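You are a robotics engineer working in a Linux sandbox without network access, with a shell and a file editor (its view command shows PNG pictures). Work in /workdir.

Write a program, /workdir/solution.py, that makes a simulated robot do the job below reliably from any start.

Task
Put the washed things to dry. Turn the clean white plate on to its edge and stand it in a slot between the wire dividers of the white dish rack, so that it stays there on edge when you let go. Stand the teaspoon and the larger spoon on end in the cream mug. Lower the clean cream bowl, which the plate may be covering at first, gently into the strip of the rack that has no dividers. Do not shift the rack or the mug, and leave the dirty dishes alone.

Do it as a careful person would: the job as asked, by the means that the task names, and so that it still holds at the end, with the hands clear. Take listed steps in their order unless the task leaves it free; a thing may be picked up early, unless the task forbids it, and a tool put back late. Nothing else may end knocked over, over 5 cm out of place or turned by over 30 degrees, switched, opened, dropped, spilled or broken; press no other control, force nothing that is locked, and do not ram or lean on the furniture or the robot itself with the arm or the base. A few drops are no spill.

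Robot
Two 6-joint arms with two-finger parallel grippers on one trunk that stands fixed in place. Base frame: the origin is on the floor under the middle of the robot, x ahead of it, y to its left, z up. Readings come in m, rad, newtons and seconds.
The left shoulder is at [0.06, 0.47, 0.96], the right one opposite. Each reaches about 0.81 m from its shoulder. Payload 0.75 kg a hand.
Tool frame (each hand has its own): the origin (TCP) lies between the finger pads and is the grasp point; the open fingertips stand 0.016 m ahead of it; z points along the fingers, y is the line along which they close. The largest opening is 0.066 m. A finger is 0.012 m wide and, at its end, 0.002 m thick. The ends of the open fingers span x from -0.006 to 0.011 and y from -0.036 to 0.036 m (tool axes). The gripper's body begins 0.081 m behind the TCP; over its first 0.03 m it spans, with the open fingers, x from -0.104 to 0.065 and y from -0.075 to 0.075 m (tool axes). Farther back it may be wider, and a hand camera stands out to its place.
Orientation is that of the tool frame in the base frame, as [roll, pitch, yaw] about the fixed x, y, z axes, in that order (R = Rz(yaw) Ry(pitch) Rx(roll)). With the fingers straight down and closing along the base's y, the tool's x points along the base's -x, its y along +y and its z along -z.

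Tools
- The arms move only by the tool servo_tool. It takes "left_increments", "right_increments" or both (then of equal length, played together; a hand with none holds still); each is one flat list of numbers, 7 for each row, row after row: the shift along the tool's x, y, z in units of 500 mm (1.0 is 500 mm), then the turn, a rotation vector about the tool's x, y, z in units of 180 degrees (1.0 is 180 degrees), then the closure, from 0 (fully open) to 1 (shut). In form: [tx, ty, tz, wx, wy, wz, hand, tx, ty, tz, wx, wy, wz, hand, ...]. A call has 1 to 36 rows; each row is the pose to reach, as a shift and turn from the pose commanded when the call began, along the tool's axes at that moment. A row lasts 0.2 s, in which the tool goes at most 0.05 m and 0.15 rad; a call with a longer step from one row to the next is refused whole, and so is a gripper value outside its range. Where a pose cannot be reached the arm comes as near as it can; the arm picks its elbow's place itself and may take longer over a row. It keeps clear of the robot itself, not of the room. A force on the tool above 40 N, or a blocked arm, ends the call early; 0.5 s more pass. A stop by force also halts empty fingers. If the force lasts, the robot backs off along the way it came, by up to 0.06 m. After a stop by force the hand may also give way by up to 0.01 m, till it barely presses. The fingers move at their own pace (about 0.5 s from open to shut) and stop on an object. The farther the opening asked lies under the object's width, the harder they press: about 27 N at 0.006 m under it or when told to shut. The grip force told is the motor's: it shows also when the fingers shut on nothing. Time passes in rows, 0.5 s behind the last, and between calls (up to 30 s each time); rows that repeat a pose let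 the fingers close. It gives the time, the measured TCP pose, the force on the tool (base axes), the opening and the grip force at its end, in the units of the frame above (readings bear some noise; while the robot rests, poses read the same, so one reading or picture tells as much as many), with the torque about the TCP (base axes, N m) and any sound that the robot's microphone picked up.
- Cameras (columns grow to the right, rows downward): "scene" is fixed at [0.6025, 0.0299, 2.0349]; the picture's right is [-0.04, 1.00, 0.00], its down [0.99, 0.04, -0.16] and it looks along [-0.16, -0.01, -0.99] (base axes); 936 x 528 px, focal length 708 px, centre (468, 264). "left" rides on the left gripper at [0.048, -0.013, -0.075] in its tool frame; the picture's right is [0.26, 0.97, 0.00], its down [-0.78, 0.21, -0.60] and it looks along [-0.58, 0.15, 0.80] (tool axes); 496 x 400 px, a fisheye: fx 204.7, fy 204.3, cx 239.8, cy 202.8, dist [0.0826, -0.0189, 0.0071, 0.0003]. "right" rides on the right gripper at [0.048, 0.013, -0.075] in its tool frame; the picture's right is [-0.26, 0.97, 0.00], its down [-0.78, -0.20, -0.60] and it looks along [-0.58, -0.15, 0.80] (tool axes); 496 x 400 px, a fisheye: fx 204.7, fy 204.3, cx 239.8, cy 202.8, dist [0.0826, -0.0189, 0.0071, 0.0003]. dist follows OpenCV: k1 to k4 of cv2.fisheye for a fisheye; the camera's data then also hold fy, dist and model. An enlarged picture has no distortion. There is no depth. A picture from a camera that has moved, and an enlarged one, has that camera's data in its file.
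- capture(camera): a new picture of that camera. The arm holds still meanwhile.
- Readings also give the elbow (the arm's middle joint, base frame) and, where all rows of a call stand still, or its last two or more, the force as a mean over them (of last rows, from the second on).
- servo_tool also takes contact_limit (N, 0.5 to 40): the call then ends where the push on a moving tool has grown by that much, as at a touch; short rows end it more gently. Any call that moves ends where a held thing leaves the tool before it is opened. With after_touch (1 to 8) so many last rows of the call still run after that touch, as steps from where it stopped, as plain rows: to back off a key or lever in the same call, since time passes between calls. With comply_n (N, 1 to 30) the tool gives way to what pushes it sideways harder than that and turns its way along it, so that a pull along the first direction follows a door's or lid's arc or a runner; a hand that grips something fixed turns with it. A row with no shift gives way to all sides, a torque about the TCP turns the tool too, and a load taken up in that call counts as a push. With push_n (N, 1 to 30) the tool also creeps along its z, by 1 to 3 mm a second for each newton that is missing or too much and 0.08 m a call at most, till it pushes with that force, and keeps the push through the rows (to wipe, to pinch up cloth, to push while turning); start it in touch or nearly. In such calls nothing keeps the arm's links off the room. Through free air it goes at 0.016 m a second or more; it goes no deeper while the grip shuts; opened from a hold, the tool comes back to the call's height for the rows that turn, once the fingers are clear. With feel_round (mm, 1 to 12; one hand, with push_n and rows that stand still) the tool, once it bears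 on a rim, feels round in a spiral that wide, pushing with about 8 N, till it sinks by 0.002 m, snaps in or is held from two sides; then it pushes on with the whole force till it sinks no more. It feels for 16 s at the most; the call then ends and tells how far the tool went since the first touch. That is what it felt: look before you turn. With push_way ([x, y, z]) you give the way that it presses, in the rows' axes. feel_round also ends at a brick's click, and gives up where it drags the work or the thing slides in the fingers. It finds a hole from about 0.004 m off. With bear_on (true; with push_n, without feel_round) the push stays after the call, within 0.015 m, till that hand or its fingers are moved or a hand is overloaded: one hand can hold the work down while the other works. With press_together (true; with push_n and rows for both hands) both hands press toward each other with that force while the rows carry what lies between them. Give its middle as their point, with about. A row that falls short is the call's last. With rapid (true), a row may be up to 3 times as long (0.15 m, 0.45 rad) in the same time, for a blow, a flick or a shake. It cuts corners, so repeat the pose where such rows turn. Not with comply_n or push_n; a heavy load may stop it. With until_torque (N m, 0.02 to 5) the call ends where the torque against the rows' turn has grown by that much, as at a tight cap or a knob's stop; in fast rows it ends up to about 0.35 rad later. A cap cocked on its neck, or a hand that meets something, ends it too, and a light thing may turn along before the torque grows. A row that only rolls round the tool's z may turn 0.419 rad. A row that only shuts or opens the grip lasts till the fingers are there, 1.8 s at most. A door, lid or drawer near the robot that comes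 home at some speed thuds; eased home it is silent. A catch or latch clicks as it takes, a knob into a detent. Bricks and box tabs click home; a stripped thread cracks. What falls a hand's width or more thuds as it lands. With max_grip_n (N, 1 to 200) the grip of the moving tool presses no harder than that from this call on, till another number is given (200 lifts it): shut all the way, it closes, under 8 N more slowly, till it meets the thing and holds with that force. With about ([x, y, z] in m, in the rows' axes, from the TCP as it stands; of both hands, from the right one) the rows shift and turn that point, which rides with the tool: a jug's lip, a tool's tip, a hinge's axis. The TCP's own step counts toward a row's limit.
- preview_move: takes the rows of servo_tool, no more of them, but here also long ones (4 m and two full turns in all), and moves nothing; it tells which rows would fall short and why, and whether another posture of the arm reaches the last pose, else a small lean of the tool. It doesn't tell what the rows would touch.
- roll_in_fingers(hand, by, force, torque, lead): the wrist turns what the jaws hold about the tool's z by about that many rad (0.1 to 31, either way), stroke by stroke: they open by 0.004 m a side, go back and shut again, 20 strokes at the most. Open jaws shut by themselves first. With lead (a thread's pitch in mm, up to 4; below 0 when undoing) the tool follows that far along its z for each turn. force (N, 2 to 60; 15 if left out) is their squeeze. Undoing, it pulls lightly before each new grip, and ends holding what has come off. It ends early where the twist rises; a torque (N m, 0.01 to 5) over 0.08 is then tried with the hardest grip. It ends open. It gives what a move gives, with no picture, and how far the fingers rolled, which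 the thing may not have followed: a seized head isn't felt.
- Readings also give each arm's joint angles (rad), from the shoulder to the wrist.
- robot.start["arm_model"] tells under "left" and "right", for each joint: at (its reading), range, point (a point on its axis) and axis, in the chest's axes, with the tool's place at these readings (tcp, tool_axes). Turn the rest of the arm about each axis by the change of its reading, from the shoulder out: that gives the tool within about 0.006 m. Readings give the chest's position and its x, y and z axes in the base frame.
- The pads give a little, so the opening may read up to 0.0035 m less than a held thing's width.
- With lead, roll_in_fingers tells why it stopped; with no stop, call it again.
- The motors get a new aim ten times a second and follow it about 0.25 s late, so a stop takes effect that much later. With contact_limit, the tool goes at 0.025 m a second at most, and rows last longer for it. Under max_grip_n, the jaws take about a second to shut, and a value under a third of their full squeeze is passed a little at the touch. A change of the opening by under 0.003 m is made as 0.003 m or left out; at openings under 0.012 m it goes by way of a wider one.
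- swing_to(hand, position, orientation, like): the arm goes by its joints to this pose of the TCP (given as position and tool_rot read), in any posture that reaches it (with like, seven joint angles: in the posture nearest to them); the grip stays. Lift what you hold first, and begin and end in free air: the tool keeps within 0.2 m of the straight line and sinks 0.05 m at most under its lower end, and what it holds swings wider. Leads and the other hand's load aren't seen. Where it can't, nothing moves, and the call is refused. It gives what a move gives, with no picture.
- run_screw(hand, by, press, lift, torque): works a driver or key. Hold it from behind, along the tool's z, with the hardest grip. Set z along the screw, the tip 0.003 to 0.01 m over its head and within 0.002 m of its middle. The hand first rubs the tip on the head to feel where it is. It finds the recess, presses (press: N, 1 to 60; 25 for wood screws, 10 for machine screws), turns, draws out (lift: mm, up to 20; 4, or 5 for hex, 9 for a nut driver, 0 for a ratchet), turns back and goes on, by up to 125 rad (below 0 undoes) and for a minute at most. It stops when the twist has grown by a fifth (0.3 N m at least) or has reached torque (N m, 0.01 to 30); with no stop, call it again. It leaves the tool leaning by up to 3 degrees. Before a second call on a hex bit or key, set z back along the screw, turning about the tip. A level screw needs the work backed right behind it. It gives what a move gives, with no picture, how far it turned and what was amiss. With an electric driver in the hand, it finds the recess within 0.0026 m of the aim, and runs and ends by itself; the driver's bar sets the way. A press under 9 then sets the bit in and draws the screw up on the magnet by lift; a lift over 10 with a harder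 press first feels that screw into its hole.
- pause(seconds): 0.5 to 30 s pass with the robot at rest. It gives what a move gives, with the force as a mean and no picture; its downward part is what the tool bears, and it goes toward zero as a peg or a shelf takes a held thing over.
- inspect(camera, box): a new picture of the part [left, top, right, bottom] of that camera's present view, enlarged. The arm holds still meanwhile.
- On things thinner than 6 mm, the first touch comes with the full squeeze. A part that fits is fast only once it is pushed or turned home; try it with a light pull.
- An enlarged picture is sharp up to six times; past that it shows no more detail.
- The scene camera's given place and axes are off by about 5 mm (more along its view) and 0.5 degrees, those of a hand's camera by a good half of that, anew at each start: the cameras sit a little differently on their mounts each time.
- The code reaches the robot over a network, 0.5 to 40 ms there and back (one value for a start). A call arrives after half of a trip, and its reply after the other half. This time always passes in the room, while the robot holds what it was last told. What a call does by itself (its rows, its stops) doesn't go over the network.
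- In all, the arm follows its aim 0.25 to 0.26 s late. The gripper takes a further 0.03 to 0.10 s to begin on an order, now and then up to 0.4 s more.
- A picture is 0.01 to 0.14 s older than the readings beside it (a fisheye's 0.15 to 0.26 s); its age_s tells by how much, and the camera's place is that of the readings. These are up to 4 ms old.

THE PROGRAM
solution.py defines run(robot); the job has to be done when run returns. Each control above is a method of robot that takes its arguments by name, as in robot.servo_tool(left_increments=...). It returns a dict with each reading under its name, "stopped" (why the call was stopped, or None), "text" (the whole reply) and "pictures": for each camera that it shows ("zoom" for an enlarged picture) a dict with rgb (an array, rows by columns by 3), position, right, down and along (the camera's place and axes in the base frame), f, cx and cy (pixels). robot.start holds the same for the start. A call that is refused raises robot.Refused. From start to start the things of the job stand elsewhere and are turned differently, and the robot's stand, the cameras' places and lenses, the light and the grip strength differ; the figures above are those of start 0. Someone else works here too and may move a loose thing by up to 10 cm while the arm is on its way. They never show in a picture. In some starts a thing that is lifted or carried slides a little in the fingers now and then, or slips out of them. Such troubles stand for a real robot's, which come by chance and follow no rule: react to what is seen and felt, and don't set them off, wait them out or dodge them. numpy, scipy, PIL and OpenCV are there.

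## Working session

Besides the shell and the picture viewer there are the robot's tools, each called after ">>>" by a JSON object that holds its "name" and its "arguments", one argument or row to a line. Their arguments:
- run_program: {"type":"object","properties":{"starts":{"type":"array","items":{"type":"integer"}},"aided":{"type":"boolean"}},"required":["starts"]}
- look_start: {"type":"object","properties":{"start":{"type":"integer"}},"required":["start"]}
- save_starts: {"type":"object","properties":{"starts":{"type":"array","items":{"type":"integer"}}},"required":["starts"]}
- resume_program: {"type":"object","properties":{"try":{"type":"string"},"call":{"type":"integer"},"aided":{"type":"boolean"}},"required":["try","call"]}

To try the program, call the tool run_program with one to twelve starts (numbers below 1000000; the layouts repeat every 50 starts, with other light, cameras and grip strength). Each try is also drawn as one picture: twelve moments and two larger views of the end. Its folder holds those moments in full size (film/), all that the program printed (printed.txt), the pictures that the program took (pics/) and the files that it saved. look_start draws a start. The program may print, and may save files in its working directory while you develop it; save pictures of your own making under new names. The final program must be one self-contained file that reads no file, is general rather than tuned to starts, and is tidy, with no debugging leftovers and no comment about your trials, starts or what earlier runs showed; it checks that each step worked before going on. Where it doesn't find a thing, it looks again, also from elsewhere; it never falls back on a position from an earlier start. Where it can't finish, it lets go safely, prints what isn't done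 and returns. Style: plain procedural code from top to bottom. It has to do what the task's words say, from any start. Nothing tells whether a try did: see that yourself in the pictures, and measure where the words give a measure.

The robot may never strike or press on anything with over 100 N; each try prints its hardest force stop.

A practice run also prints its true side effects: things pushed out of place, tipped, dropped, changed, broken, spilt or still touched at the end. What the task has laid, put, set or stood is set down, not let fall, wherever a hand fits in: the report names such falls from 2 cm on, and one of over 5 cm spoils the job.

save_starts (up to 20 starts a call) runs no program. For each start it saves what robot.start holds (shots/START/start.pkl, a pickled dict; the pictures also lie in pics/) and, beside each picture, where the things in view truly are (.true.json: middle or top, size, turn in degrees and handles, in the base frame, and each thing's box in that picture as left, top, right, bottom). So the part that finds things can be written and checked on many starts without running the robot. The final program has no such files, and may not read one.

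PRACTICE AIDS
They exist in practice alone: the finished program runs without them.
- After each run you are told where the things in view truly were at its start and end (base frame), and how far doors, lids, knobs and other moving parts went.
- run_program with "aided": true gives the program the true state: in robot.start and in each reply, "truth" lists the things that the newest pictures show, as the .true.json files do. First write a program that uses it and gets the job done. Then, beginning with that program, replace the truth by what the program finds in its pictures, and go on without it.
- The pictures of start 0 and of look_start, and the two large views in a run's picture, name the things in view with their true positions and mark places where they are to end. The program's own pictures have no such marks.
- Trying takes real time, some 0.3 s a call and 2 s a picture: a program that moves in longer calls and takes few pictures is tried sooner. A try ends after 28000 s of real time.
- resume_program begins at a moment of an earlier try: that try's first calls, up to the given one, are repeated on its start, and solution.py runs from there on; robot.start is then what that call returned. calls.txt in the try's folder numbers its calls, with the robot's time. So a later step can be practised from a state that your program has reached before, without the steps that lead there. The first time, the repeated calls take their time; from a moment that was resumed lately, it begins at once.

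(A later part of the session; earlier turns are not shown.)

```bash
cd /workdir; cat src/5_job.py
```

```text
# ---------------------------------------------------------------------------------- the job

def helper_of(world, arm):
    return world.arms[arm is world.arms[0]]


def pinches(arm):
    return arm.opening == 0 and 0.0008 < arm.width < 0.016


def shortfall(arm, goal):
    return goal[:3, 3] - true_pose(arm)[:3, 3]


def pick(world, arm, name, may_detour):
    """Takes a thing and lifts it. Gives the spot on which it has to be laid first, if any."""
    for _ in range(3):
        (choice, spot), expected = plan_grip(world, arm, name, may_detour), world.things[name]
        arm.opening = WIDEST
        travel(world, arm, way_to_grip(name, expected, choice)[0])
        if not sight(world, glance(world, arm), name, 0.035 if name == "plate" else 0.018):
            raise Trouble(f"the {name} is not where it was")
        if length(difference(world.things[name], expected)[:3]) < 0.012:
            break
    arm.retreat = true_pose(arm)
    set_grip(arm, OPENING[name])
    slide(arm, way_to_grip(name, world.things[name], choice)[1])
    if not sight(world, snapshot(arm), name, 0.008):
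        raise Trouble(f"the {name} has been moved")
    way = way_to_grip(name, world.things[name], choice)
    if name in SPOON_SCALE:
        creep(arm, [way[2] @ shift(z=-0.012), way[2], shift(z=-0.008) @ way[2]], 2, 14)
    else:
        creep(arm, [way[2] @ shift(z=-0.015), way[2]], 4, 4)
    if length(shortfall(arm, way[2])) > 0.014:
        raise Trouble(f"the hand was held up on its way to the {name}")
    set_grip(arm, 0)
    if not pinches(arm) or name in SPOON_SCALE and arm.width < 0.003:
        world.not_seen_at[name].append(world.things[name])
        raise Trouble(f"the fingers did not get a good hold of the {name}")
    arm.holds, arm.retreat = name, way[4]
    arm.grip = arm.first_grip = np.linalg.inv(grip_on(name, choice))
    if name == "plate" and "bowl" not in world.known and world.things[name][Z, 3] > COUNTER + 0.06:
        world.things["bowl"] = shift(z=-0.014) @ world.things[name]  # That is what it has been lying on.
    creep(arm, way[3:4], 7)
    slide(arm, way[4])
    arm.retreat = None
    return spot


def watch(world, arm, name, centre, distance, aside):
    """Brings a hand's camera to bear on a thing, from its own side. Tells if it sees the rack."""
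    edge_on = abs(world.things["rack"][X, Y]) if name == "plate" else 0
    look_over(world, arm, centre, distance, (RANDOM.uniform(0.2, 0.4) + 0.45 * edge_on, -aside * arm.outward))
    return glance(world, arm).shows_rack


def line_up(world, arm, name):
    """Brings the held thing over its place, checks how it hangs, and gives the way down."""
    helper = helper_of(world, arm)
    if name in SPOON_SCALE:
        look_over(world, arm, world.things["mug"][:3, 3] + [0, 0, 0.095], 0.26, (0.5, 0))
        if not sight(world, glance(world, arm), "mug", 0.018):
            find(world, arm, "mug")
    for least in (0.3, 0.3, 0.2, 0.2):  # If a camera's view stays blocked, a weaker match has to do.
        choice, cost = choose(partial(rest_cost, world, arm, name, arm.grip), REST_RANGE[name])
        if cost > 0.1:
            raise Trouble(f"there is no room to put the {name} in")
        over = way_to_rest(world, name, choice)[0]
        tool = over @ np.linalg.inv(arm.grip)
        travel(world, arm, tool)
        shown = watch(world, helper, name, over[:3, 3], 0.5, 1), glance(world, arm).shows_rack
        if not any(shown) and name in HEIGHTS:
            stand_by(world, helper)
            stand_by(world, arm)
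            find_rack(world)
            raise Trouble("the rack was not seen in its place")
        if measure_grip(world, arm, helper, 0.005 if all(shown) else 0.015, least):
            choice, price = choose(partial(rest_cost_from, world, arm, name, tool), REST_RANGE[name])
            if price < cost + 0.012:
                return way_to_rest(world, name, choice)
        stand_by(world, helper)
    raise Trouble(f"the {name} could not be lined up")


def let_go(world, arm):
    """Opens the fingers round what has been set down, and draws them back."""
    name, hand = arm.holds, true_pose(arm)
    way = shift(z=[0.035, 0.07]) @ hand if name == "bowl" else hand @ shift(z=[-0.035, -0.07])
    arm.holds, arm.retreat, world.things[name] = None, way[1], hand @ arm.grip
    set_grip(arm, RELEASE[name])
    creep(arm, way[:1], 7)
    slide(arm, way[1], 0.012)
    arm.retreat = None


def put(world, arm, name):
    """Sets the held thing down in its place."""
    tools = line_up(world, arm, name) @ np.linalg.inv(arm.grip)
    arm.retreat = tools[0]
    beyond = [] if name in SPOON_SCALE else [shift(z=-0.006) @ tools[-1]]
    creep(arm, [*tools, *beyond], 4, 15, 0.003)
    if length(shortfall(arm, tools[-1])) > 0.018:
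        raise Trouble(f"the {name} did not go right down")
    let_go(world, arm)


def is_in_rack(world, arm, name):
    """Looks at a dish that has been set down, with both hands' cameras."""
    for each in world.arms:
        stand_by(world, each)
    find_rack(world)  # It may have rocked under the load.
    helper, centre = helper_of(world, arm), world.things[name][:3, 3]
    watch(world, arm, name, centre, 0.33, 0.5)
    watch(world, helper, name, centre, 0.5, 1)
    pose, score = locate_dish([close_up(camera, centre, 0.12) for camera in (arm, helper)], name, world.things[name])
    if score < (0.2 if name == "plate" else 0.35):
        return False
    world.things[name] = pose
    world.known.add(name)
    inside = np.linalg.inv(world.things["rack"]) @ pose
    across, along, height = inside[:3, 3]
    if name == "plate":
        return abs(inside[Y, Z]) > 0.9 and height < 0.14 and DIVIDERS[0] - 0.01 < along < DIVIDERS[-1] + 0.01
    return inside[Z, Z] > 0.9 and height < 0.11 and across < -0.05


def is_in_mug(world, arm, name):
    """Looks from three sides for a spoon's handle that leans on the mug's rim."""
    mug, views = world.things["mug"], []
    centre = mug[:3, 3] + [0, 0, 0.115]
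    for ahead, outward in ((0.25, 0.8), (0.7, 0), (0.25, -0.8)):
        look_over(world, arm, centre, 0.28, (ahead + RANDOM.uniform(-0.1, 0.1), -outward * arm.outward))
        view = close_up(arm, centre, 0.11)
        rim = partial(likeness, [view], OUTLINES["mug"], 1.2)
        seen, _ = fit(rim, lambda step: shift(*step) @ mug, [0.025] * 3, 12000)
        view.pose = mug @ np.linalg.inv(seen) @ view.pose
        views.append(view)
    pose, score = locate_spoon(views, name, mug)
    if score > 0.32:
        world.things[name] = pose
    return score > 0.32


def is_in_place(world, arm, name):
    return is_in_rack(world, arm, name) if name in HEIGHTS else is_in_mug(world, arm, name)


def is_by_its_place(world, name):
    """Tells if a thing was last known to be in the rack or the mug."""
    if name not in world.things:
        return False
    if name in HEIGHTS:
        return is_over_rack(world, world.things[name])
    return "mug" in world.things and length(world.things[name][:2, 3] - world.things["mug"][:2, 3]) < 0.06


def way_down(arm):
    """The shift that would take the held thing straight down to the counter."""
    return shift(z=COUNTER - carry(true_pose(arm) @ arm.grip, BALLS[arm.holds][:, :3])[:, Z].min())


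def back_off(world, arm, name):
    """After trouble, takes the hand back out."""
    if arm.holds and not pinches(arm):
        world.things[name] = shift(z=0.01) @ way_down(arm) @ true_pose(arm) @ arm.grip
        arm.holds = None
    if not arm.holds:
        set_grip(arm, OPENING[name])
    if arm.retreat is not None:
        goal, arm.retreat = arm.retreat, None
        slide(arm, goal, 0.012)


def set_down(world, arm, spot):
    """Lays the held thing on a spot of the counter, or back where it was taken from.

    A spoon that has twisted between the pads twists back as it touches, so the hand does not follow it.
    """
    tool = spot @ np.linalg.inv(arm.first_grip if arm.holds in SPOON_SCALE else arm.grip)
    travel(world, arm, shift(z=0.07) @ tool)
    arm.retreat = shift(z=0.07) @ tool
    creep(arm, [shift(z=0.02) @ tool, shift(z=-0.004) @ tool], 3, 10)
    let_go(world, arm)


def give_up(world, arm):
    """Lowers what can be neither placed nor put back till it bears on something, and lets go."""
    creep(arm, [way_down(arm) @ true_pose(arm)], 4)
    let_go(world, arm)


def attempt(step, world, *arguments):
    """Runs a step and gives what it gives, or None after trouble."""
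    try:
        return step(world, *arguments)
    except (Trouble, world.robot.Refused) as trouble:
        print("Trouble:", trouble)
        return None


def move_to_place(world, arm, name):
    """One go at a thing, from wherever the last one ended. Tells if the thing is in its place."""
    stand_by(world, helper_of(world, arm))
    if not arm.holds:
        if is_by_its_place(world, name):
            if is_in_place(world, arm, name):
                return True
            stand_by(world, helper_of(world, arm))
            attempt(find, world, arm, name)  # Only if it has not fallen out is it taken from there.
        if name not in world.known:
            find(world, arm, name)
        spot = pick(world, arm, name, True)
        if spot is not None:
            set_down(world, arm, spot)
            pick(world, arm, name, False)
    put(world, arm, name)
    return is_in_place(world, arm, name)


def put_to_dry(world, arm, name):
    """Has several goes at a thing. If it won't go in from one grip, it is put back and taken anew."""
    for go in range(1, 10):
        if arm.holds not in (None, name):
            return
        if attempt(move_to_place, world, arm, name):
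            world.placed.append(name)
            return
        world.known.discard(name)
        attempt(back_off, world, arm, name)
        if arm.holds and go % 3 == 0:
            attempt(set_down, world, arm, world.things[name])
            attempt(back_off, world, arm, name)
    if arm.holds:
        attempt(give_up, world, arm)


def make_arm(robot, side, outward):
    arm = SimpleNamespace(robot=robot, side=side, outward=outward, shoulder=np.array([0.06, 0.47 * outward, 0.96]),
                          error=NO_ERROR, opening=WIDEST, holds=None, grip=None, first_grip=None, retreat=None)
    take_reading(arm, robot.start)
    arm.aim, arm.mount = arm.read, calibrate_mount(arm, robot.start["pictures"][side])
    return arm


def get_bearings(world):
    find_rack(world)
    world.middle = np.r_[world.things["rack"][:2, 3], COUNTER]
    for arm in world.arms:
        orient(world, arm)
    return True


def run(robot):
    left, right = make_arm(robot, "left", 1), make_arm(robot, "right", -1)
    world = SimpleNamespace(robot=robot, arms=[left, right], things={}, known=set(), placed=[], survey=[],
                            not_seen_at={name: [] for name in SEEN}, middle=np.array([0.42, 0, COUNTER]),
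                            left_limit=0.58)
    steps = [(left, "plate"), (right, "teaspoon"), (right, "spoon"), (left, "bowl")]
    if any(attempt(get_bearings, world) for _ in range(2)):
        for arm, name in steps:
            put_to_dry(world, arm, name)
    for arm in world.arms:
        attempt(stand_by, world, arm)
    undone = [name for _, name in steps if name not in world.placed]
    print("Not put to dry: " + ", ".join(undone) if undone else "All four things are put to dry.")
```

```bash
cd /workdir; cat src/3_see.py src/0_shapes.py
```

```text
# ---------------------------------------------------------------------------------- pictures

def make_view(picture, pose=None):
    """A picture with its camera's pose, which by default is the one that the robot tells."""
    if pose is None:
        pose = shift(*picture["position"])
        axes = np.array([picture["right"], picture["down"], picture["along"]]).T
        pose[:3, :3] = Rotation.from_matrix(axes).as_matrix()
    return SimpleNamespace(picture=picture, image=picture["rgb"].astype(np.float32), pose=pose, fields={})


def project(view, points):
    """Pixels, as column + 1j * row, of points in the camera's frame."""
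    lens = view.picture
    x, y, z = np.moveaxis(points.astype(np.float32), -1, 0)
    if lens.get("model") == "fisheye":
        radius = np.hypot(x, y) + 1e-9
        angle = np.arctan2(radius, z)
        scale = angle / radius * np.polyval(np.r_[lens["dist"][::-1], 1].astype(np.float32), angle * angle)
    else:
        scale = 1 / np.maximum(z, 1e-3)
    pixels = lens["f"] * x * scale + lens["cx"] - 0.5
    return (pixels + 1j * (lens.get("fy", lens["f"]) * y * scale + lens["cy"] - 0.5)).astype(np.complex64)


def pixels_of(view, points):
    return project(view, carry(np.linalg.inv(view.pose), points))


def sample(image, pixels):
    return cv2.remap(image, pixels.real.copy(), pixels.imag.copy(), cv2.INTER_LINEAR)


def line_field(image, blur, wires):
    """Where edges, or bright wires, run: their direction at double angle, and what isn't dark."""
    smooth = cv2.GaussianBlur(image, (0, 0), blur)
    if wires:
        xx, yy, xy = (cv2.Sobel(smooth[..., 2], -1, *order) for order in ((2, 0), (0, 2), (1, 1)))
        lines = xx - yy + 2j * xy
        lines *= np.clip(-(xx + yy) / (abs(lines) + 1e-6) + 0.5, 0, 1)
    else:
        lines = -((cv2.Sobel(smooth, -1, 1, 0) + 1j * cv2.Sobel(smooth, -1, 0, 1)) ** 2).sum(-1)
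        lines /= np.sqrt(abs(lines)) + 1e-6
    grey = image.mean(-1)
    lit = cv2.dilate(np.uint8(grey > 0.4 * np.percentile(grey, 90)), np.ones((7, 7))) > 0
    lines *= lit / (abs(lines) + 2 * np.median(abs(lines[lit])) + 1e-6) if lit.any() else 0
    return np.dstack([lines.real, lines.imag, lit]).astype(np.float32)


def agreement(view, outline, poses, blur=1.0):
    """How well an outline at each of these poses lies on the picture's lines, from 0 to 1."""
    kind = blur, outline is OUTLINES["rack"][0]
    if kind not in view.fields:
        view.fields[kind] = line_field(view.image, *kind)
    to_camera = (np.linalg.inv(view.pose) @ poses).reshape(-1, 4, 4).astype(np.float32)
    ends = project(view, carry(to_camera, outline.reshape(-1, 3).astype(np.float32)))
    found = sample(view.fields[kind], (ends[:, ::2] + ends[:, 1::2]) / 2)
    way = (ends[:, 1::2] - ends[:, ::2]) ** 2
    match = (found[..., 0] * way.real + found[..., 1] * way.imag) / (abs(way) + 0.1)
    return match.sum(-1) / np.maximum(found[..., 2].sum(-1), 0.6 * len(outline))


def overlook(view, outline, pose, blur):
    """Wipes a thing's own lines out of what other outlines are compared with."""
    field = view.fields[blur, False] = line_field(view.image, blur, False)
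    pixels = pixels_of(view, carry(pose, outline))
    width = 0.003 * view.picture["f"] / length(pose[:3, 3] - view.pose[:3, 3])
    cv2.polylines(field, np.int32(np.dstack([pixels.real, pixels.imag])), False, (0, 0, 0), int(width + 2 * blur))


def likeness(views, parts, blur, poses):
    """Agreement over several pictures, in which an outline's worst part counts most."""
    scores = np.mean([[agreement(view, part, poses, blur) for part in parts] for view in views], 0)
    return (scores.mean(0) + scores.min(0)) / 2


def openness(view, poses):
    """The cosine between the line of sight and the axis of a dish at each of these poses."""
    local = np.linalg.inv(view.pose) @ poses
    return abs((local[..., :3, Z] * local[..., :3, 3]).sum(-1)) / length(local[..., :3, 3])


def mark_bare_counter(world, view):
    """Notes for each pixel how much it looks like bare counter. The rack's floor and the mug leave it open."""
    grey = cv2.GaussianBlur(view.image, (0, 0), 0.6).mean(-1)
    usual = np.log(np.median(grey[grey >= 0.4 * np.percentile(grey, 90)]) + 12)
    local = np.log(cv2.medianBlur(np.uint8(grey), 61) + np.float32(12))
    odd = abs(np.log(grey + 12) - np.where(abs(local - usual) < 0.3, local, usual))
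    tint = np.log(cv2.GaussianBlur(view.image, (0, 0), 1.5) + 12) @ np.float32([1, 0, -1])
    odd += 3 * excess(abs(tint - np.median(tint[odd <= np.percentile(odd, 30)])) - 0.06)
    bare, hidden = excess(1 - 2 * odd).astype(np.float32), np.zeros(odd.shape, np.uint8)
    for name in {"rack", "mug"} & set(world.things):
        body = BALLS[name][:, :3] * ((0.9, 0.9, 0) if name == "rack" else 1)
        points = carry(np.linalg.inv(view.pose) @ world.things[name], body)
        pixels = project(view, points[points[:, Z] > 0.02])
        if len(pixels):
            hull = cv2.convexHull(np.int32(np.clip(np.c_[pixels.real, pixels.imag], -1e4, 1e4)))
            cv2.fillConvexPoly(hidden, hull, 1)
    view.bare, view.roomy = np.where(hidden, np.float32(0.6), bare), cv2.blur(bare * (hidden == 0), (15, 15))


def spoon_likeness(view, name, poses):
    """How well a spoon lying at each of these poses explains the edges and the gap in the counter."""
    pixels = pixels_of(view, carry(poses.reshape(-1, 4, 4), PROBES[name].reshape(-1, 3)))
    bare = 1 - sample(1 - view.bare, pixels).reshape(-1, 7, 24)  # Outside the picture it shows no spoon.
    thirds = bare[:, :4].reshape(-1, 4, 3, 8)
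    handle = thirds[:, ::3].mean(-1).min(1) - thirds[:, 1:3].min(1).mean(-1)
    bowl = np.sort(bare[:, 6])[:, 12:].mean(-1) - bare[:, 4:6].mean(-1).max(1)
    contrast = np.c_[handle, bowl, bowl]
    return (contrast.mean(1) + contrast.min(1)) / 4 + likeness([view], OUTLINES[name], 1.0, poses) / 2


def difference_of(view, old, new):
    """A view that shows what has changed between two pictures."""
    return SimpleNamespace(picture=view.picture, image=new.image - old.image + 128, pose=view.pose, fields={})


def change_in(view, other, hand):
    """A view that is positive where it differs from the other one, negative where not, and 0 on the hand."""
    new, old = (np.log(cv2.GaussianBlur(each.image, (0, 0), 0.8) + 30) for each in (view, other))
    new -= np.median(new - old, (0, 1))
    nearest = np.clip(new, cv2.erode(old, np.ones((3, 3))), cv2.dilate(old, np.ones((3, 3))))
    change = np.minimum(5 * abs(new - nearest).max(-1), 1) - 0.4
    balls = hand_balls(0.006)
    for each in (view, other):
        centres = carry(np.linalg.inv(each.pose) @ hand, balls[:, :3])
        sizes = each.picture["f"] * (balls[:, 3] + 0.003) / np.maximum(centres[:, Z], 0.02)
        for pixel, size in zip(project(each, centres), sizes):
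            cv2.circle(change, (int(pixel.real), int(pixel.imag)), int(size), 0, -1)
    return SimpleNamespace(picture=view.picture, image=cv2.GaussianBlur(change, (0, 0), 1.5), pose=view.pose)


def cover(changes, name, poses):
    """How well a spoon at each of these poses covers what has changed, and no more."""
    points = carry(poses.reshape(-1, 4, 4), PROBES[name][:, ::2].reshape(-1, 3))
    found = np.mean([sample(view.image, pixels_of(view, points)) for view in changes], 0)
    return found.reshape(-1, 7, 12).mean(-1) @ [0, 0.25, 0.25, 0, 0.25, 0.25, -0.3]


def fit(score, poses_for, spread, tries=600, rounds=40, caution=0.03):
    """The best scoring pose of those that parameters within the spread give, and its score."""
    spread = np.array(spread)

    def cost(choice):
        return caution * ((choice.T / spread) ** 2).mean(-1) - score(poses_for(choice))

    pose = poses_for(search(cost, -spread, spread, tries, rounds)[0])
    return pose, score(pose)[0]


def scan(view, name, height, middle, reach):
    """The likeliest level poses of a thing within reach of a point, along x and along y."""
    step = 0.004 if name == "rack" else 0.003
    count, border = int(2 * reach / step), int(length(np.vstack(OUTLINES[name])[..., :2]).max() / step) + 4
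    offsets = step * np.arange(-border, count + border) - reach
    xs, ys = np.meshgrid(middle[X] + offsets, middle[Y] + offsets, indexing="ij")

    @cache
    def layer(z):
        pixels = pixels_of(view, np.dstack([xs, ys, np.full_like(xs, height + z)]))
        if name in SPOON_SCALE:
            return sample(cv2.GaussianBlur(view.bare, (0, 0), 1), pixels)
        field = line_field(sample(cv2.GaussianBlur(view.image, (0, 0), 0.8), pixels), 0.8, name == "rack")
        return field[..., 0] + 1j * field[..., 1]

    def mean_at(points, weights):
        cells = np.round(points[:, :2] / step).astype(int) + border
        return sum((layer(round(z / 0.006) * 0.006)[i:i + count, j:j + count] * weight).real
                   for (i, j), z, weight in zip(cells, points[:, Z], weights)) / len(points)

    def score_at(yaw):
        if name in SPOON_SCALE:
            bare = [mean_at(row[::2], np.ones(12, np.float32)) for row in carry(turn(Z, yaw), PROBES[name])]
            handle = np.minimum(bare[0], bare[3]) - (bare[1] + bare[2]) / 2
            bowl = 0.3 + 0.6 * bare[6] - (bare[4] + bare[5]) / 2
            return (handle + bowl) / 2 + np.minimum(handle, bowl)
        outline = OUTLINES[name][0]
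        level = carry(turn(Z, yaw), outline[abs(outline[:, 1, Z] - outline[:, 0, Z]) < 0.003][::2])
        way = level[:, 1] - level[:, 0]
        return mean_at(level.mean(1), np.exp(-2j * np.arctan2(way[:, X], way[:, Y])).astype(np.complex64))

    yaws = np.arange(0, 360, {"rack": 2, "teaspoon": 4, "spoon": 3}.get(name, 360)) * DEG
    scores = np.array([score_at(yaw) for yaw in yaws])
    best = scores.max(0)
    peaks = np.argwhere((best == cv2.dilate(best, np.ones((5, 5)))) & (best > 0))
    peaks = peaks[np.argsort(-best[tuple(peaks.T)])[:8 if name in SPOON_SCALE else 4]]
    return [shift(*middle[:2] + step * peak - reach, height) @ turn(Z, yaws[scores[:, peak[0], peak[1]].argmax()])
            for peak in peaks]


# ---------------------------------------------------------------------------------- the things
# Frames: the rack's and the mug's lie on the counter under their middles, x toward the dividers or
# the handle. The plate's and the bowl's lie in the middle of the rim, z out of the hollow. A
# spoon's lies on the counter under its middle, x toward its bowl.

def strokes(corners, spacing):
    """A line through corners, cut into short strokes (count, 2, 3)."""
    corners = np.array(corners, float)
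    run = np.r_[0, length(np.diff(corners, axis=0)).cumsum()]
    cuts = np.linspace(0, run[-1], int(run[-1] / spacing) + 2)
    points = np.stack([np.interp(cuts, run, column) for column in corners.T], -1)
    return np.stack([points[:-1], points[1:]], 1)


def ring(radius, z, count):
    angle = np.linspace(0, 2 * np.pi, count + 1)
    points = np.c_[radius * np.cos(angle), radius * np.sin(angle), np.full(count + 1, z)]
    return np.stack([points[:-1], points[1:]], 1)


def rack_wires():
    wires = []
    for a, b, z in ((.157, .207, .122), (.1553, .2052, .073), (.1518, .2017, .022)):
        for side in (-1, 1):
            wires += [strokes([(side * a, -.18, z), (side * a, .18, z)], .03),
                      strokes([(-.13, side * b, z), (.13, side * b, z)], .02)]
    wires += [strokes([(a, -.19, .0184), (a, .19, .0184)], .05) for a in (-.088, -.003, .099)]
    for b in np.r_[-.175, -.145, DIVIDERS]:
        wires.append(strokes([(-.135, b, .0214), (.135, b, .0214)], .05))
        wires += [strokes([(side * .1506, b, .035), (side * .1566, b, .115)], .05) for side in (-1, 1)]
    for b in DIVIDERS:
        wires.append(strokes([(.015, b - .0045, .096), (.081, b - .0045, .096)], .025))
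        wires += [strokes([(a, b - .0003, .03), (a, b - .0027, .075)], .05) for a in (-.003, .099)]
    return np.vstack(wires)


def spoon_outline(scale):
    """The edges of a spoon's handle and of its bowl."""
    along, height, half_width = SPOON_SHAPE.T * scale
    sides = [np.c_[along, side * half_width, height] for side in (1, -1)]
    neck = half_width[1:].argmin() + 1
    handle = np.vstack([sides[0][neck::-1], sides[1][:neck + 1]])
    bowl = np.vstack([sides[0][neck + 1:], sides[1][:neck:-1]])
    return [strokes(handle, 0.005 * scale), strokes(bowl, 0.004 * scale)]


def spoon_probes(scale):
    """Points left of, on and right of a spoon's handle, and inside, near and round its bowl's rim."""
    along, height, half_width = SPOON_SHAPE.T * scale
    places = np.linspace(along[1], along[6], 24)
    handle = [np.c_[places, share * np.interp(places, along, half_width) + gap, np.interp(places, along, height)]
              for share, gap in ((-1, -0.005), (-0.5, 0), (0.5, 0), (1, 0.005))]
    bowl = [ring(1, 1, 24)[:, 0] * (scale * np.array([0.029 * share, 0.019 * share, z]) + [gap, gap, 0])
            + [0.065 * scale, 0, 0] for share, z, gap in ((0.45, 0.005, 0), (0.85, 0.011, 0), (1, 0.012, 0.004))]
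    return np.array(handle + bowl)


DIVIDERS, DIVIDER_LEAN = -0.095 + 0.03 * np.arange(10), 3.2 * DEG
RACK_FEET = np.array([(a, b, 0) for a in (-0.125, 0.125) for b in (-0.175, 0.175)])
# Place along the large spoon, height over the counter and half width.
SPOON_SHAPE = np.array([(-94.5, 2, 2.5), (-90.5, 2, 5), (-80, 2.5, 5.4), (-55, 4, 5.4), (-30, 8, 4.4),
                        (0, 13, 3.1), (27, 16, 2.3), (35, 14, 3.5), (40, 14, 11), (50, 13, 17.3),
                        (60, 12.5, 19.3), (70, 12, 18.7), (80, 11.5, 15.8), (90, 11, 9.3),
                        (94.5, 11, 3.5)]) / 1000
SPOON_SCALE = {"teaspoon": 0.74, "spoon": 1.0}
OUTLINES = {"rack": [rack_wires()],
            "plate": [ring(0.0995, -0.001, 90)],
            "bowl": [ring(0.0748, -0.002, 72)],
            "mug": [np.vstack([ring(0.0394, 0.094, 40), ring(0.0356, 0.094, 40)])],
            "teaspoon": spoon_outline(SPOON_SCALE["teaspoon"]),
            "spoon": spoon_outline(SPOON_SCALE["spoon"])}
MUG_HANDLE = np.vstack([strokes([(.045, y, .083), (.055, y, .082), (.066, y, .072), (.071, y, .055),
                                 (.066, y, .04)], 0.003) for y in (-0.007, 0.007)])
PROBES = {name: spoon_probes(scale) for name, scale in SPOON_SCALE.items()}


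def filling(*rings):
    """Balls (x, y, z, radius) that stand for a round thing, from rings (radius, z, count, thickness)."""
    return np.vstack([np.c_[ring(r, z, count)[:, 0], np.full(count, size)] for r, z, count, size in rings])


BALLS = {"plate": filling((.096, -.003, 24, .004), (.06, -.015, 8, .005)),
         "bowl": filling((.071, -.004, 20, .004), (.058, -.03, 12, .007), (.03, -.06, 6, .006)),
         "mug": filling((.036, .002, 12, .004), (.036, .092, 12, .004)),
         "rack": np.array([(a, b, z, .003) for a in np.linspace(-.16, .16, 5) for b in np.linspace(-.21, .21, 5)
                           for z in (.015, .125)]),
         **{name: scale * np.insert(SPOON_SHAPE[[0, 3, 5, 7, 10, 13]], 1, 0, axis=1)
            for name, scale in SPOON_SCALE.items()}}
```

```bash
cd /workdir; cat src/1_base.py src/2_plan.py
```

```text
"""Puts the washed things to dry: plate on edge in the rack, spoons in the mug, bowl in the rack.

Things are found by fitting outlines to pictures. The rack's wires tell where a camera truly is,
which corrects the arm's readings. Grips, resting places and routes are searched for against a
model of the hand and of the things. Poses are 4 x 4 matrices, lengths metres, angles radians.
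"""
from functools import cache, partial
from types import SimpleNamespace

import cv2
import numpy as np
from scipy.spatial.transform import Rotation

X, Y, Z = 0, 1, 2
DEG = np.pi / 180
COUNTER = 0.9
RANDOM = np.random.default_rng(0)


class Trouble(Exception):
    """A step did not work."""


# ---------------------------------------------------------------------------------- geometry

def shift(x=0.0, y=0.0, z=0.0):
    offset = np.stack(np.broadcast_arrays(x, y, z), -1)
    pose = np.tile(np.eye(4), offset.shape[:-1] + (1, 1))
    pose[..., :3, 3] = offset
    return pose


def turn(axis, angle):
    i, j = (axis + 1) % 3, (axis + 2) % 3
    pose = np.tile(np.eye(4), np.shape(angle) + (1, 1))
    pose[..., i, i] = pose[..., j, j] = np.cos(angle)
    pose[..., j, i], pose[..., i, j] = np.sin(angle), -np.sin(angle)
    return pose


def nudge(pose, step):
    """The pose shifted by step[:3] and turned about its own origin by step[3:], in base axes."""
    spin = Rotation.from_rotvec(step[..., 3:]).as_matrix() @ pose[..., :3, :3]
    moved = shift(*(pose[..., :3, 3] + step[..., :3]).T)
    moved[..., :3, :3] = spin
    return moved


def difference(pose, other):
    """The step that nudges the other pose on to this one."""
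    spin = Rotation.from_matrix(pose[:3, :3] @ other[:3, :3].T).as_rotvec()
    return np.r_[pose[:3, 3] - other[:3, 3], spin]


def carry(pose, points):
    return points @ pose[..., :3, :3].swapaxes(-1, -2) + pose[..., None, :3, 3]


def length(vectors):
    return np.linalg.norm(vectors, axis=-1)


def excess(value):
    return np.maximum(value, 0)


def search(cost, low, high, tries=600, rounds=40, size=40):
    """Differential evolution: the cheapest parameters between low and high, and their cost."""
    pool = RANDOM.uniform(low, high, (tries, len(low)))
    pool[0] = (np.array(low) + high) / 2
    value = np.concatenate([cost(part.T) for part in np.array_split(pool, 1 + tries // 300)])
    keep = np.argsort(value)[:size]
    pool, value = pool[keep], value[keep]
    for _ in range(rounds):
        leaders = pool[RANDOM.choice(np.argsort(value)[:size // 5], size)]
        one, two = pool[RANDOM.integers(size, size=(2, size))]
        trial = pool + RANDOM.uniform(0.3, 0.9, (size, 1)) * (leaders - pool + one - two)
        trial = np.clip(trial, low, high)
        tried = cost(trial.T)
        better = tried < value
        pool[better], value[better] = trial[better], tried[better]
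    return pool[value.argmin()], value.min()


# ---------------------------------------------------------------------------------- the arms

UPPER_ARM, ELBOW_OFFSET = np.hypot(0.06, 0.3), np.arctan2(0.06, 0.3)
FOREARM, HAND, WIDEST = 0.3, 0.1997, 0.066
LOWEST = np.array([-2.9, -1.6, 0.55, -2.9, 0.3, -2.9])
HIGHEST = np.array([2.9, 1.15, 3.0, 2.9, 2.08, 2.9])
# An arm's error is an offset for each joint and a shift of the shoulder.
NO_ERROR = np.zeros(9)
LIKELY_ERROR = np.r_[[0.5 * DEG] * 3, [2.2 * DEG] * 3, 0.01, 0.01, 0.004]

# Balls (x, y, z, radius) that fill a finger, from its inner face, and the rest of the hand.
FINGER = np.array([(0, .0015, .0135, .0025), (.007, .0015, .0135, .0025), (.004, .004, .001, .007),
                   (.0045, .007, -.012, .01), (.004, .011, -.028, .014), (.004, .013, -.045, .018),
                   (.003, .014, -.065, .022)])
PALM = np.array([(x, y, -.093, .022) for x in (-.017, .014) for y in (-.056, -.028, 0, .028, .056)]
                + [(x, y, -.083, .01) for x in (-.026, 0, .023) for y in (-.068, .068)]
                + [(-.087, 0, -.117, .036), (-.05, 0, -.12, .03), (.052, -.013, -.08, .018),
                   (.052, .013, -.08, .018), (.045, 0, -.11, .025)]
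                + [(0, 0, z, .04) for z in (-.13, -.165, -.2, -.235)])


def forward(arm, joints, error=NO_ERROR):
    """The forearm's frame at the elbow and the tool's pose for joint readings (..., 6)."""
    base, lift, bend, twist, pitch, roll = np.moveaxis(joints + error[:6], -1, 0)
    upper_arm = shift(*arm.shoulder + error[6:]) @ turn(Z, base) @ turn(Y, lift)
    elbow = upper_arm @ shift(0.06, 0, 0.3) @ turn(Y, bend)
    wrist = elbow @ shift(z=FOREARM) @ turn(Z, twist) @ turn(Y, pitch) @ turn(Z, roll)
    return elbow, wrist @ shift(z=HAND)


def solve(arm, tool, error=NO_ERROR):
    """The joint readings for a tool pose. Out of reach, the elbow overshoots its limit."""
    wrist = tool[..., :3, 3] - HAND * tool[..., :3, 2]
    x, y, z = np.moveaxis(wrist - arm.shoulder - error[6:], -1, 0)
    span = (x * x + y * y + z * z - UPPER_ARM ** 2 - FOREARM ** 2) / (2 * UPPER_ARM * FOREARM)
    fold = np.arccos(np.clip(span, -1, 1))
    base, bend = np.arctan2(y, x), fold + ELBOW_OFFSET
    lift = np.arctan2(np.hypot(x, y), z) - ELBOW_OFFSET
    lift = lift - np.arctan2(FOREARM * np.sin(fold), UPPER_ARM + FOREARM * np.cos(fold))
    rest = turn(Y, -lift - bend) @ turn(Z, -base) @ tool
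    twist = np.arctan2(rest[..., 1, 2], rest[..., 0, 2])
    pitch = np.arccos(np.clip(rest[..., 2, 2], -1, 1))
    roll = np.arctan2(rest[..., 2, 1], -rest[..., 2, 0])
    return np.stack([base, lift, bend - excess(span - 1), twist, pitch, roll], -1) - error[:6]


def hand_balls(opening):
    finger = FINGER + [0, opening / 2, 0, 0]
    return np.vstack([finger, finger * [1, -1, 1, 1], PALM])


def take_reading(arm, reply):
    arm.read = shift(*reply[arm.side + "_position"])
    arm.read[:3, :3] = Rotation.from_euler("xyz", reply[arm.side + "_tool_rot"]).as_matrix()
    arm.width, arm.support = reply[arm.side + "_gripper_width"], reply[arm.side + "_wrist_force"][Z]


def true_pose(arm):
    return forward(arm, solve(arm, arm.read), arm.error)[1]


def learn_error(arm, hand):
    """Changes the arm's error in the likeliest way that explains a sighting of the hand."""
    joints, believed = solve(arm, arm.read), true_pose(arm)
    slope = np.array([difference(forward(arm, joints, arm.error + probe)[1], believed)
                      for probe in 0.01 * np.diag(LIKELY_ERROR)]).T / 0.01
    arm.error = arm.error + LIKELY_ERROR * (np.linalg.pinv(slope) @ difference(hand, believed))


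def follow(arm, poses):
    """Commands these tool poses one after the other."""
    for first in range(0, len(poses), 18):
        part = poses[first:first + 18]
        rows = np.linalg.inv(arm.aim) @ part
        rows = np.c_[rows[:, :3, 3] / 0.5, Rotation.from_matrix(rows[:, :3, :3]).as_rotvec() / np.pi,
                     np.full(len(part), 1 - arm.opening / WIDEST)]
        reply = arm.robot.servo_tool(**{arm.side + "_increments": rows.ravel().tolist()})
        take_reading(arm, reply)
        arm.aim = part[-1]
        if reply["stopped"] or "out of reach" in reply["text"]:
            arm.aim = arm.read
            raise Trouble(f"the {arm.side} arm {reply['stopped'] or 'fell short'}")


def joints_for(arm, pose):
    """The joint readings that bring the hand to a true pose, or as near to it as is safe."""
    return np.clip(solve(arm, pose, arm.error), LOWEST - 0.1, HIGHEST + 0.1)


def stepped(start, step, stride):
    count = int(max(length(step[:3]) / stride, length(step[3:]) / 0.08)) + 1
    return nudge(start, np.outer(np.arange(1, count + 1) / count, step))


def slide(arm, goal, stride=0.02):
    """Moves straight to a true pose. The soft arm trails its command, so it goes by the reading."""
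    follow(arm, stepped(arm.aim, difference(forward(arm, joints_for(arm, goal))[1], arm.read), stride))


def creep(arm, way, stride, touch=0, play=0):
    """Feels its way through true poses, stride millimetres at a time, till they end or it is held up.

    Friction alone can stall the arm for some steps, so only on the last millimetres, where a touch
    is expected, does it stop at the first sign of one. Once held up, it stops pressing. Toward the
    end it lets itself be guided off its way by some play, so as not to shove what guides it.
    """
    legs = zip([true_pose(arm), *way], way)
    path = np.vstack([stepped(start, difference(end, start), 0.001) for start, end in legs])
    done = stalls = 0
    while done < len(path) - 2:
        support = arm.support
        slack = np.repeat([play, 4 * play], 3) * (len(path) - done < 2 * touch)
        guided = np.clip(difference(true_pose(arm), path[done]), -slack, slack)
        slide(arm, nudge(path[min(done + stride, len(path) - 1)], guided))
        nearest = length(path[:, :3, 3] - true_pose(arm)[:3, 3]).argmin()
        done, stalls = max(done, nearest), stalls + 1 if nearest < done + stride / 3 else 0
        touches = len(path) - done < touch and (stalls > 1 or arm.support > support + 8)
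        if touches or stalls > 6 or arm.support > 20:
            return follow(arm, stepped(arm.aim, difference(arm.read, arm.aim), 0.02))


def set_grip(arm, opening):
    arm.opening = opening
    follow(arm, np.array([arm.aim] * 3))


# ---------------------------------------------------------------------------------- planning

def solid(one, two):
    """Distance to the body that lies inside two surfaces which meet at right angles."""
    return np.hypot(excess(one), excess(two)) + np.minimum(np.maximum(one, two), 0)


def distance_to(name, x, y, z):
    """Distance from points, given in a thing's own frame, to that thing."""
    if name == "rack":
        outline = solid(abs(x) - 0.135, abs(y) - 0.185) - 0.02
        dividers = solid(solid(abs(x - 0.048) - 0.053, abs(y - 0.04) - 0.137), z - 0.099)
        return np.minimum(solid(abs(outline) - 0.005, z - 0.125), dividers)
    if name == "mug":
        handle = solid(solid(abs(x - 0.058) - 0.02, abs(y) - 0.007), z - 0.088)
        return np.minimum(solid(abs(np.hypot(x, y) - 0.037) - 0.002, z - 0.095), handle)
    if name == "plate":
        return solid(np.hypot(x, y) - 0.1, abs(z + 0.01) - 0.01)
    if name == "bowl":
        return solid(np.hypot(x, y) - 0.075 - 0.3 * np.minimum(z, 0), abs(z + 0.034) - 0.034)
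    along, height, half_width = SPOON_SHAPE.T * SPOON_SCALE[name]
    flat = solid(abs(x) - along[-1], abs(y) - np.interp(x, along, half_width))
    return solid(flat, abs(z - np.interp(x, along, height)) - 0.002)


def clearance(world, arm, points, skip):
    """Distance from points to the nearest thing, the other arm or the unexamined surroundings."""
    x, y, z = np.moveaxis(points, -1, 0)
    gap = solid(0.55 - x, COUNTER + 0.6 - z)
    if "room" not in skip:
        gap = np.minimum(gap, solid(np.minimum(world.left_limit - y, world.middle[X] + 0.3 - x), z - COUNTER - 0.28))
    if "counter" not in skip:
        gap = np.minimum(gap, z - COUNTER)
    for name, pose in world.things.items():
        if name not in skip and name != arm.holds:
            local = carry(np.linalg.inv(pose), points)
            gap = np.minimum(gap, distance_to(name, *np.moveaxis(local, -1, 0)))
    for other in world.arms:
        column = np.hypot(x - other.shoulder[X], y - other.shoulder[Y]) - 0.05
        gap = np.minimum(gap, solid(column, z - other.shoulder[Z] - 0.03))
        if other is not arm:
            elbow = forward(other, solve(other, other.read))[0]
            for centre, radius in ((other.read @ shift(z=-0.11), 0.14), (elbow @ shift(z=0.22), 0.1),
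                                   (elbow @ shift(z=0.05), 0.1)):
                gap = np.minimum(gap, length(points - centre[:3, 3]) - radius)
    return gap


def crowding(world, arm, tool, balls, margin, skip=()):
    """How far balls that ride on the tool come inside the margin round things. Near misses count more."""
    gap = (clearance(world, arm, carry(tool, balls[:, :3]), skip) - balls[:, 3]).min(-1)
    return excess(margin - gap) + 3 * excess(margin / 3 - gap)


def strain(world, arm, joints):
    """How far joint angles pass their limits or bring the forearm near things, in about metres."""
    forearm = np.array([(0, 0, z, 0.045) for z in (0.1, 0.17, 0.24)])
    beyond = (excess(LOWEST - joints) + excess(joints - HIGHEST)).sum(-1)
    lift, bend = joints[..., 1], joints[..., 2]
    ahead = UPPER_ARM * np.sin(lift + ELBOW_OFFSET) + FOREARM * np.sin(lift + bend)
    overhead = 2 * excess(0.12 - ahead)  # With the wrist over the shoulder, the arm can turn inside out.
    return 0.15 * beyond + overhead + crowding(world, arm, forward(arm, joints, arm.error)[0], forearm, 0.02)


def posture_cost(world, arm, poses):
    """The cost of going straight through tool poses (steps, candidates, 4, 4)."""
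    joints = solve(arm, np.array(poses), arm.error)
    jumps = excess(abs(np.diff(joints, axis=0)) - 0.7).sum((0, -1))
    effort = abs(joints[0] - solve(arm, arm.aim)).sum(-1)
    stretch = excess(1 - joints[..., 2]).max(0)  # A straight elbow turns friction into false force.
    return strain(world, arm, joints).max(0) + 0.02 * jumps + 0.0002 * effort + 0.08 * stretch ** 2


def outer_balls(arm):
    """The balls of the hand as it is, and of what it holds."""
    balls = hand_balls(max(arm.opening, arm.width))
    if not arm.holds:
        return balls
    load = BALLS[arm.holds]
    return np.vstack([balls, np.c_[carry(arm.grip, load[:, :3]), load[:, 3]]])


def plan_route(world, arm, goal):
    """Joint angles along a route to a true pose. It comes near to things only toward its ends."""
    ends = np.array([solve(arm, arm.aim), joints_for(arm, goal)])
    balls, marks = outer_balls(arm), np.linspace(0, 1, 36)

    def route(bends, shares):
        waves = np.sin(shares[:, None] * np.pi * [1, 2])
        return ends[0] + shares[:, None] * (ends[1] - ends[0]) + waves @ bends.T.reshape(-1, 2, 6)

    def hazards(bends, margin):
        joints = route(bends, marks)
        tool = forward(arm, joints, arm.error)[1]
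        near = crowding(world, arm, tool, balls, margin)
        return near + strain(world, arm, joints) + 2 * load_strain(arm.holds, arm.grip, tool)

    def cost(bends):
        return (hazards(bends, 0.045) ** 2).mean(-1) ** 0.5 + 0.002 * length(bends.T)

    def is_clear(bends, margin, stretch):
        found = hazards(bends, margin)[0]
        return np.all(found < np.maximum(found[0] * (marks < stretch), found[-1] * (marks > 1 - stretch)) + 0.005)

    best = np.zeros(12)
    if hazards(best, 0)[0, -1] > 0.05:
        raise Trouble(f"the {arm.side} arm has no room where it is to go")
    for reach, rounds in ((0.4, 50), (0.8, 100), (1.2, 150)):
        if is_clear(best, 0.03, 0.3):
            break
        limit = reach * np.r_[np.ones(6), np.full(6, 0.5)]
        best = min(best, search(cost, -limit, limit, 600, rounds)[0], key=cost)
    if not is_clear(best, 0.008, 0.8):
        raise Trouble(f"the {arm.side} arm found no clear route")
    return route(best, np.linspace(0, 1, 400))[0]


def travel(world, arm, goal):
    """Goes through free air to a true pose, more slowly with a load."""
    joints = plan_route(world, arm, goal)
    poses = forward(arm, joints)[1]
    rows = np.maximum(length(np.diff(poses[:, :3, 3], axis=0)) / 0.04,
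                      abs(np.diff(joints, axis=0)).sum(-1) / 0.14).cumsum() / (0.7 if arm.holds else 1)
    marks = np.linspace(0, rows[-1], int(rows[-1]) + 2)[1:]
    follow(arm, poses[np.r_[np.searchsorted(rows, marks[:-1]) + 1, -1, -1]])


def load_strain(name, grip, tool):
    """A plate twists between the pads unless it hangs under them; a bowl is kept upright."""
    if name == "plate":
        lever = tool[..., Z, X] * grip[..., Z, 3] - tool[..., Z, Z] * grip[..., X, 3]
        return excess(abs(lever) - 0.028)
    if name == "bowl":
        return 0.2 * excess(np.cos(20 * DEG) - (tool @ grip)[..., Z, Z])
    return np.zeros(tool.shape[:-2])


def look_over(world, arm, target, distance=0.36, slant=(0.0, 0.0)):
    """Brings the hand's camera over a point, as near to the given slant as the arm can reach."""
    def pose(ahead, aside, back):
        pointing = turn(X, aside) @ turn(Y, np.pi - ahead)
        return shift(*target) @ pointing @ shift(-arm.mount[X, 3], 0, -arm.mount[Z, 3] - back)

    def cost(choice):
        ahead, aside, back = choice
        tool = pose(*choice)
        wish = np.hypot(ahead - slant[0], aside - slant[1]) + 4 * abs(back - distance)
        near = crowding(world, arm, tool, outer_balls(arm), 0.05)
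        return posture_cost(world, arm, [tool]) + near + load_strain(arm.holds, arm.grip, tool) + 0.005 * wish

    travel(world, arm, pose(*search(cost, [-0.3, -1.25, 0.2], [1.1, 1.25, 0.75], 600, 30)[0]))
```

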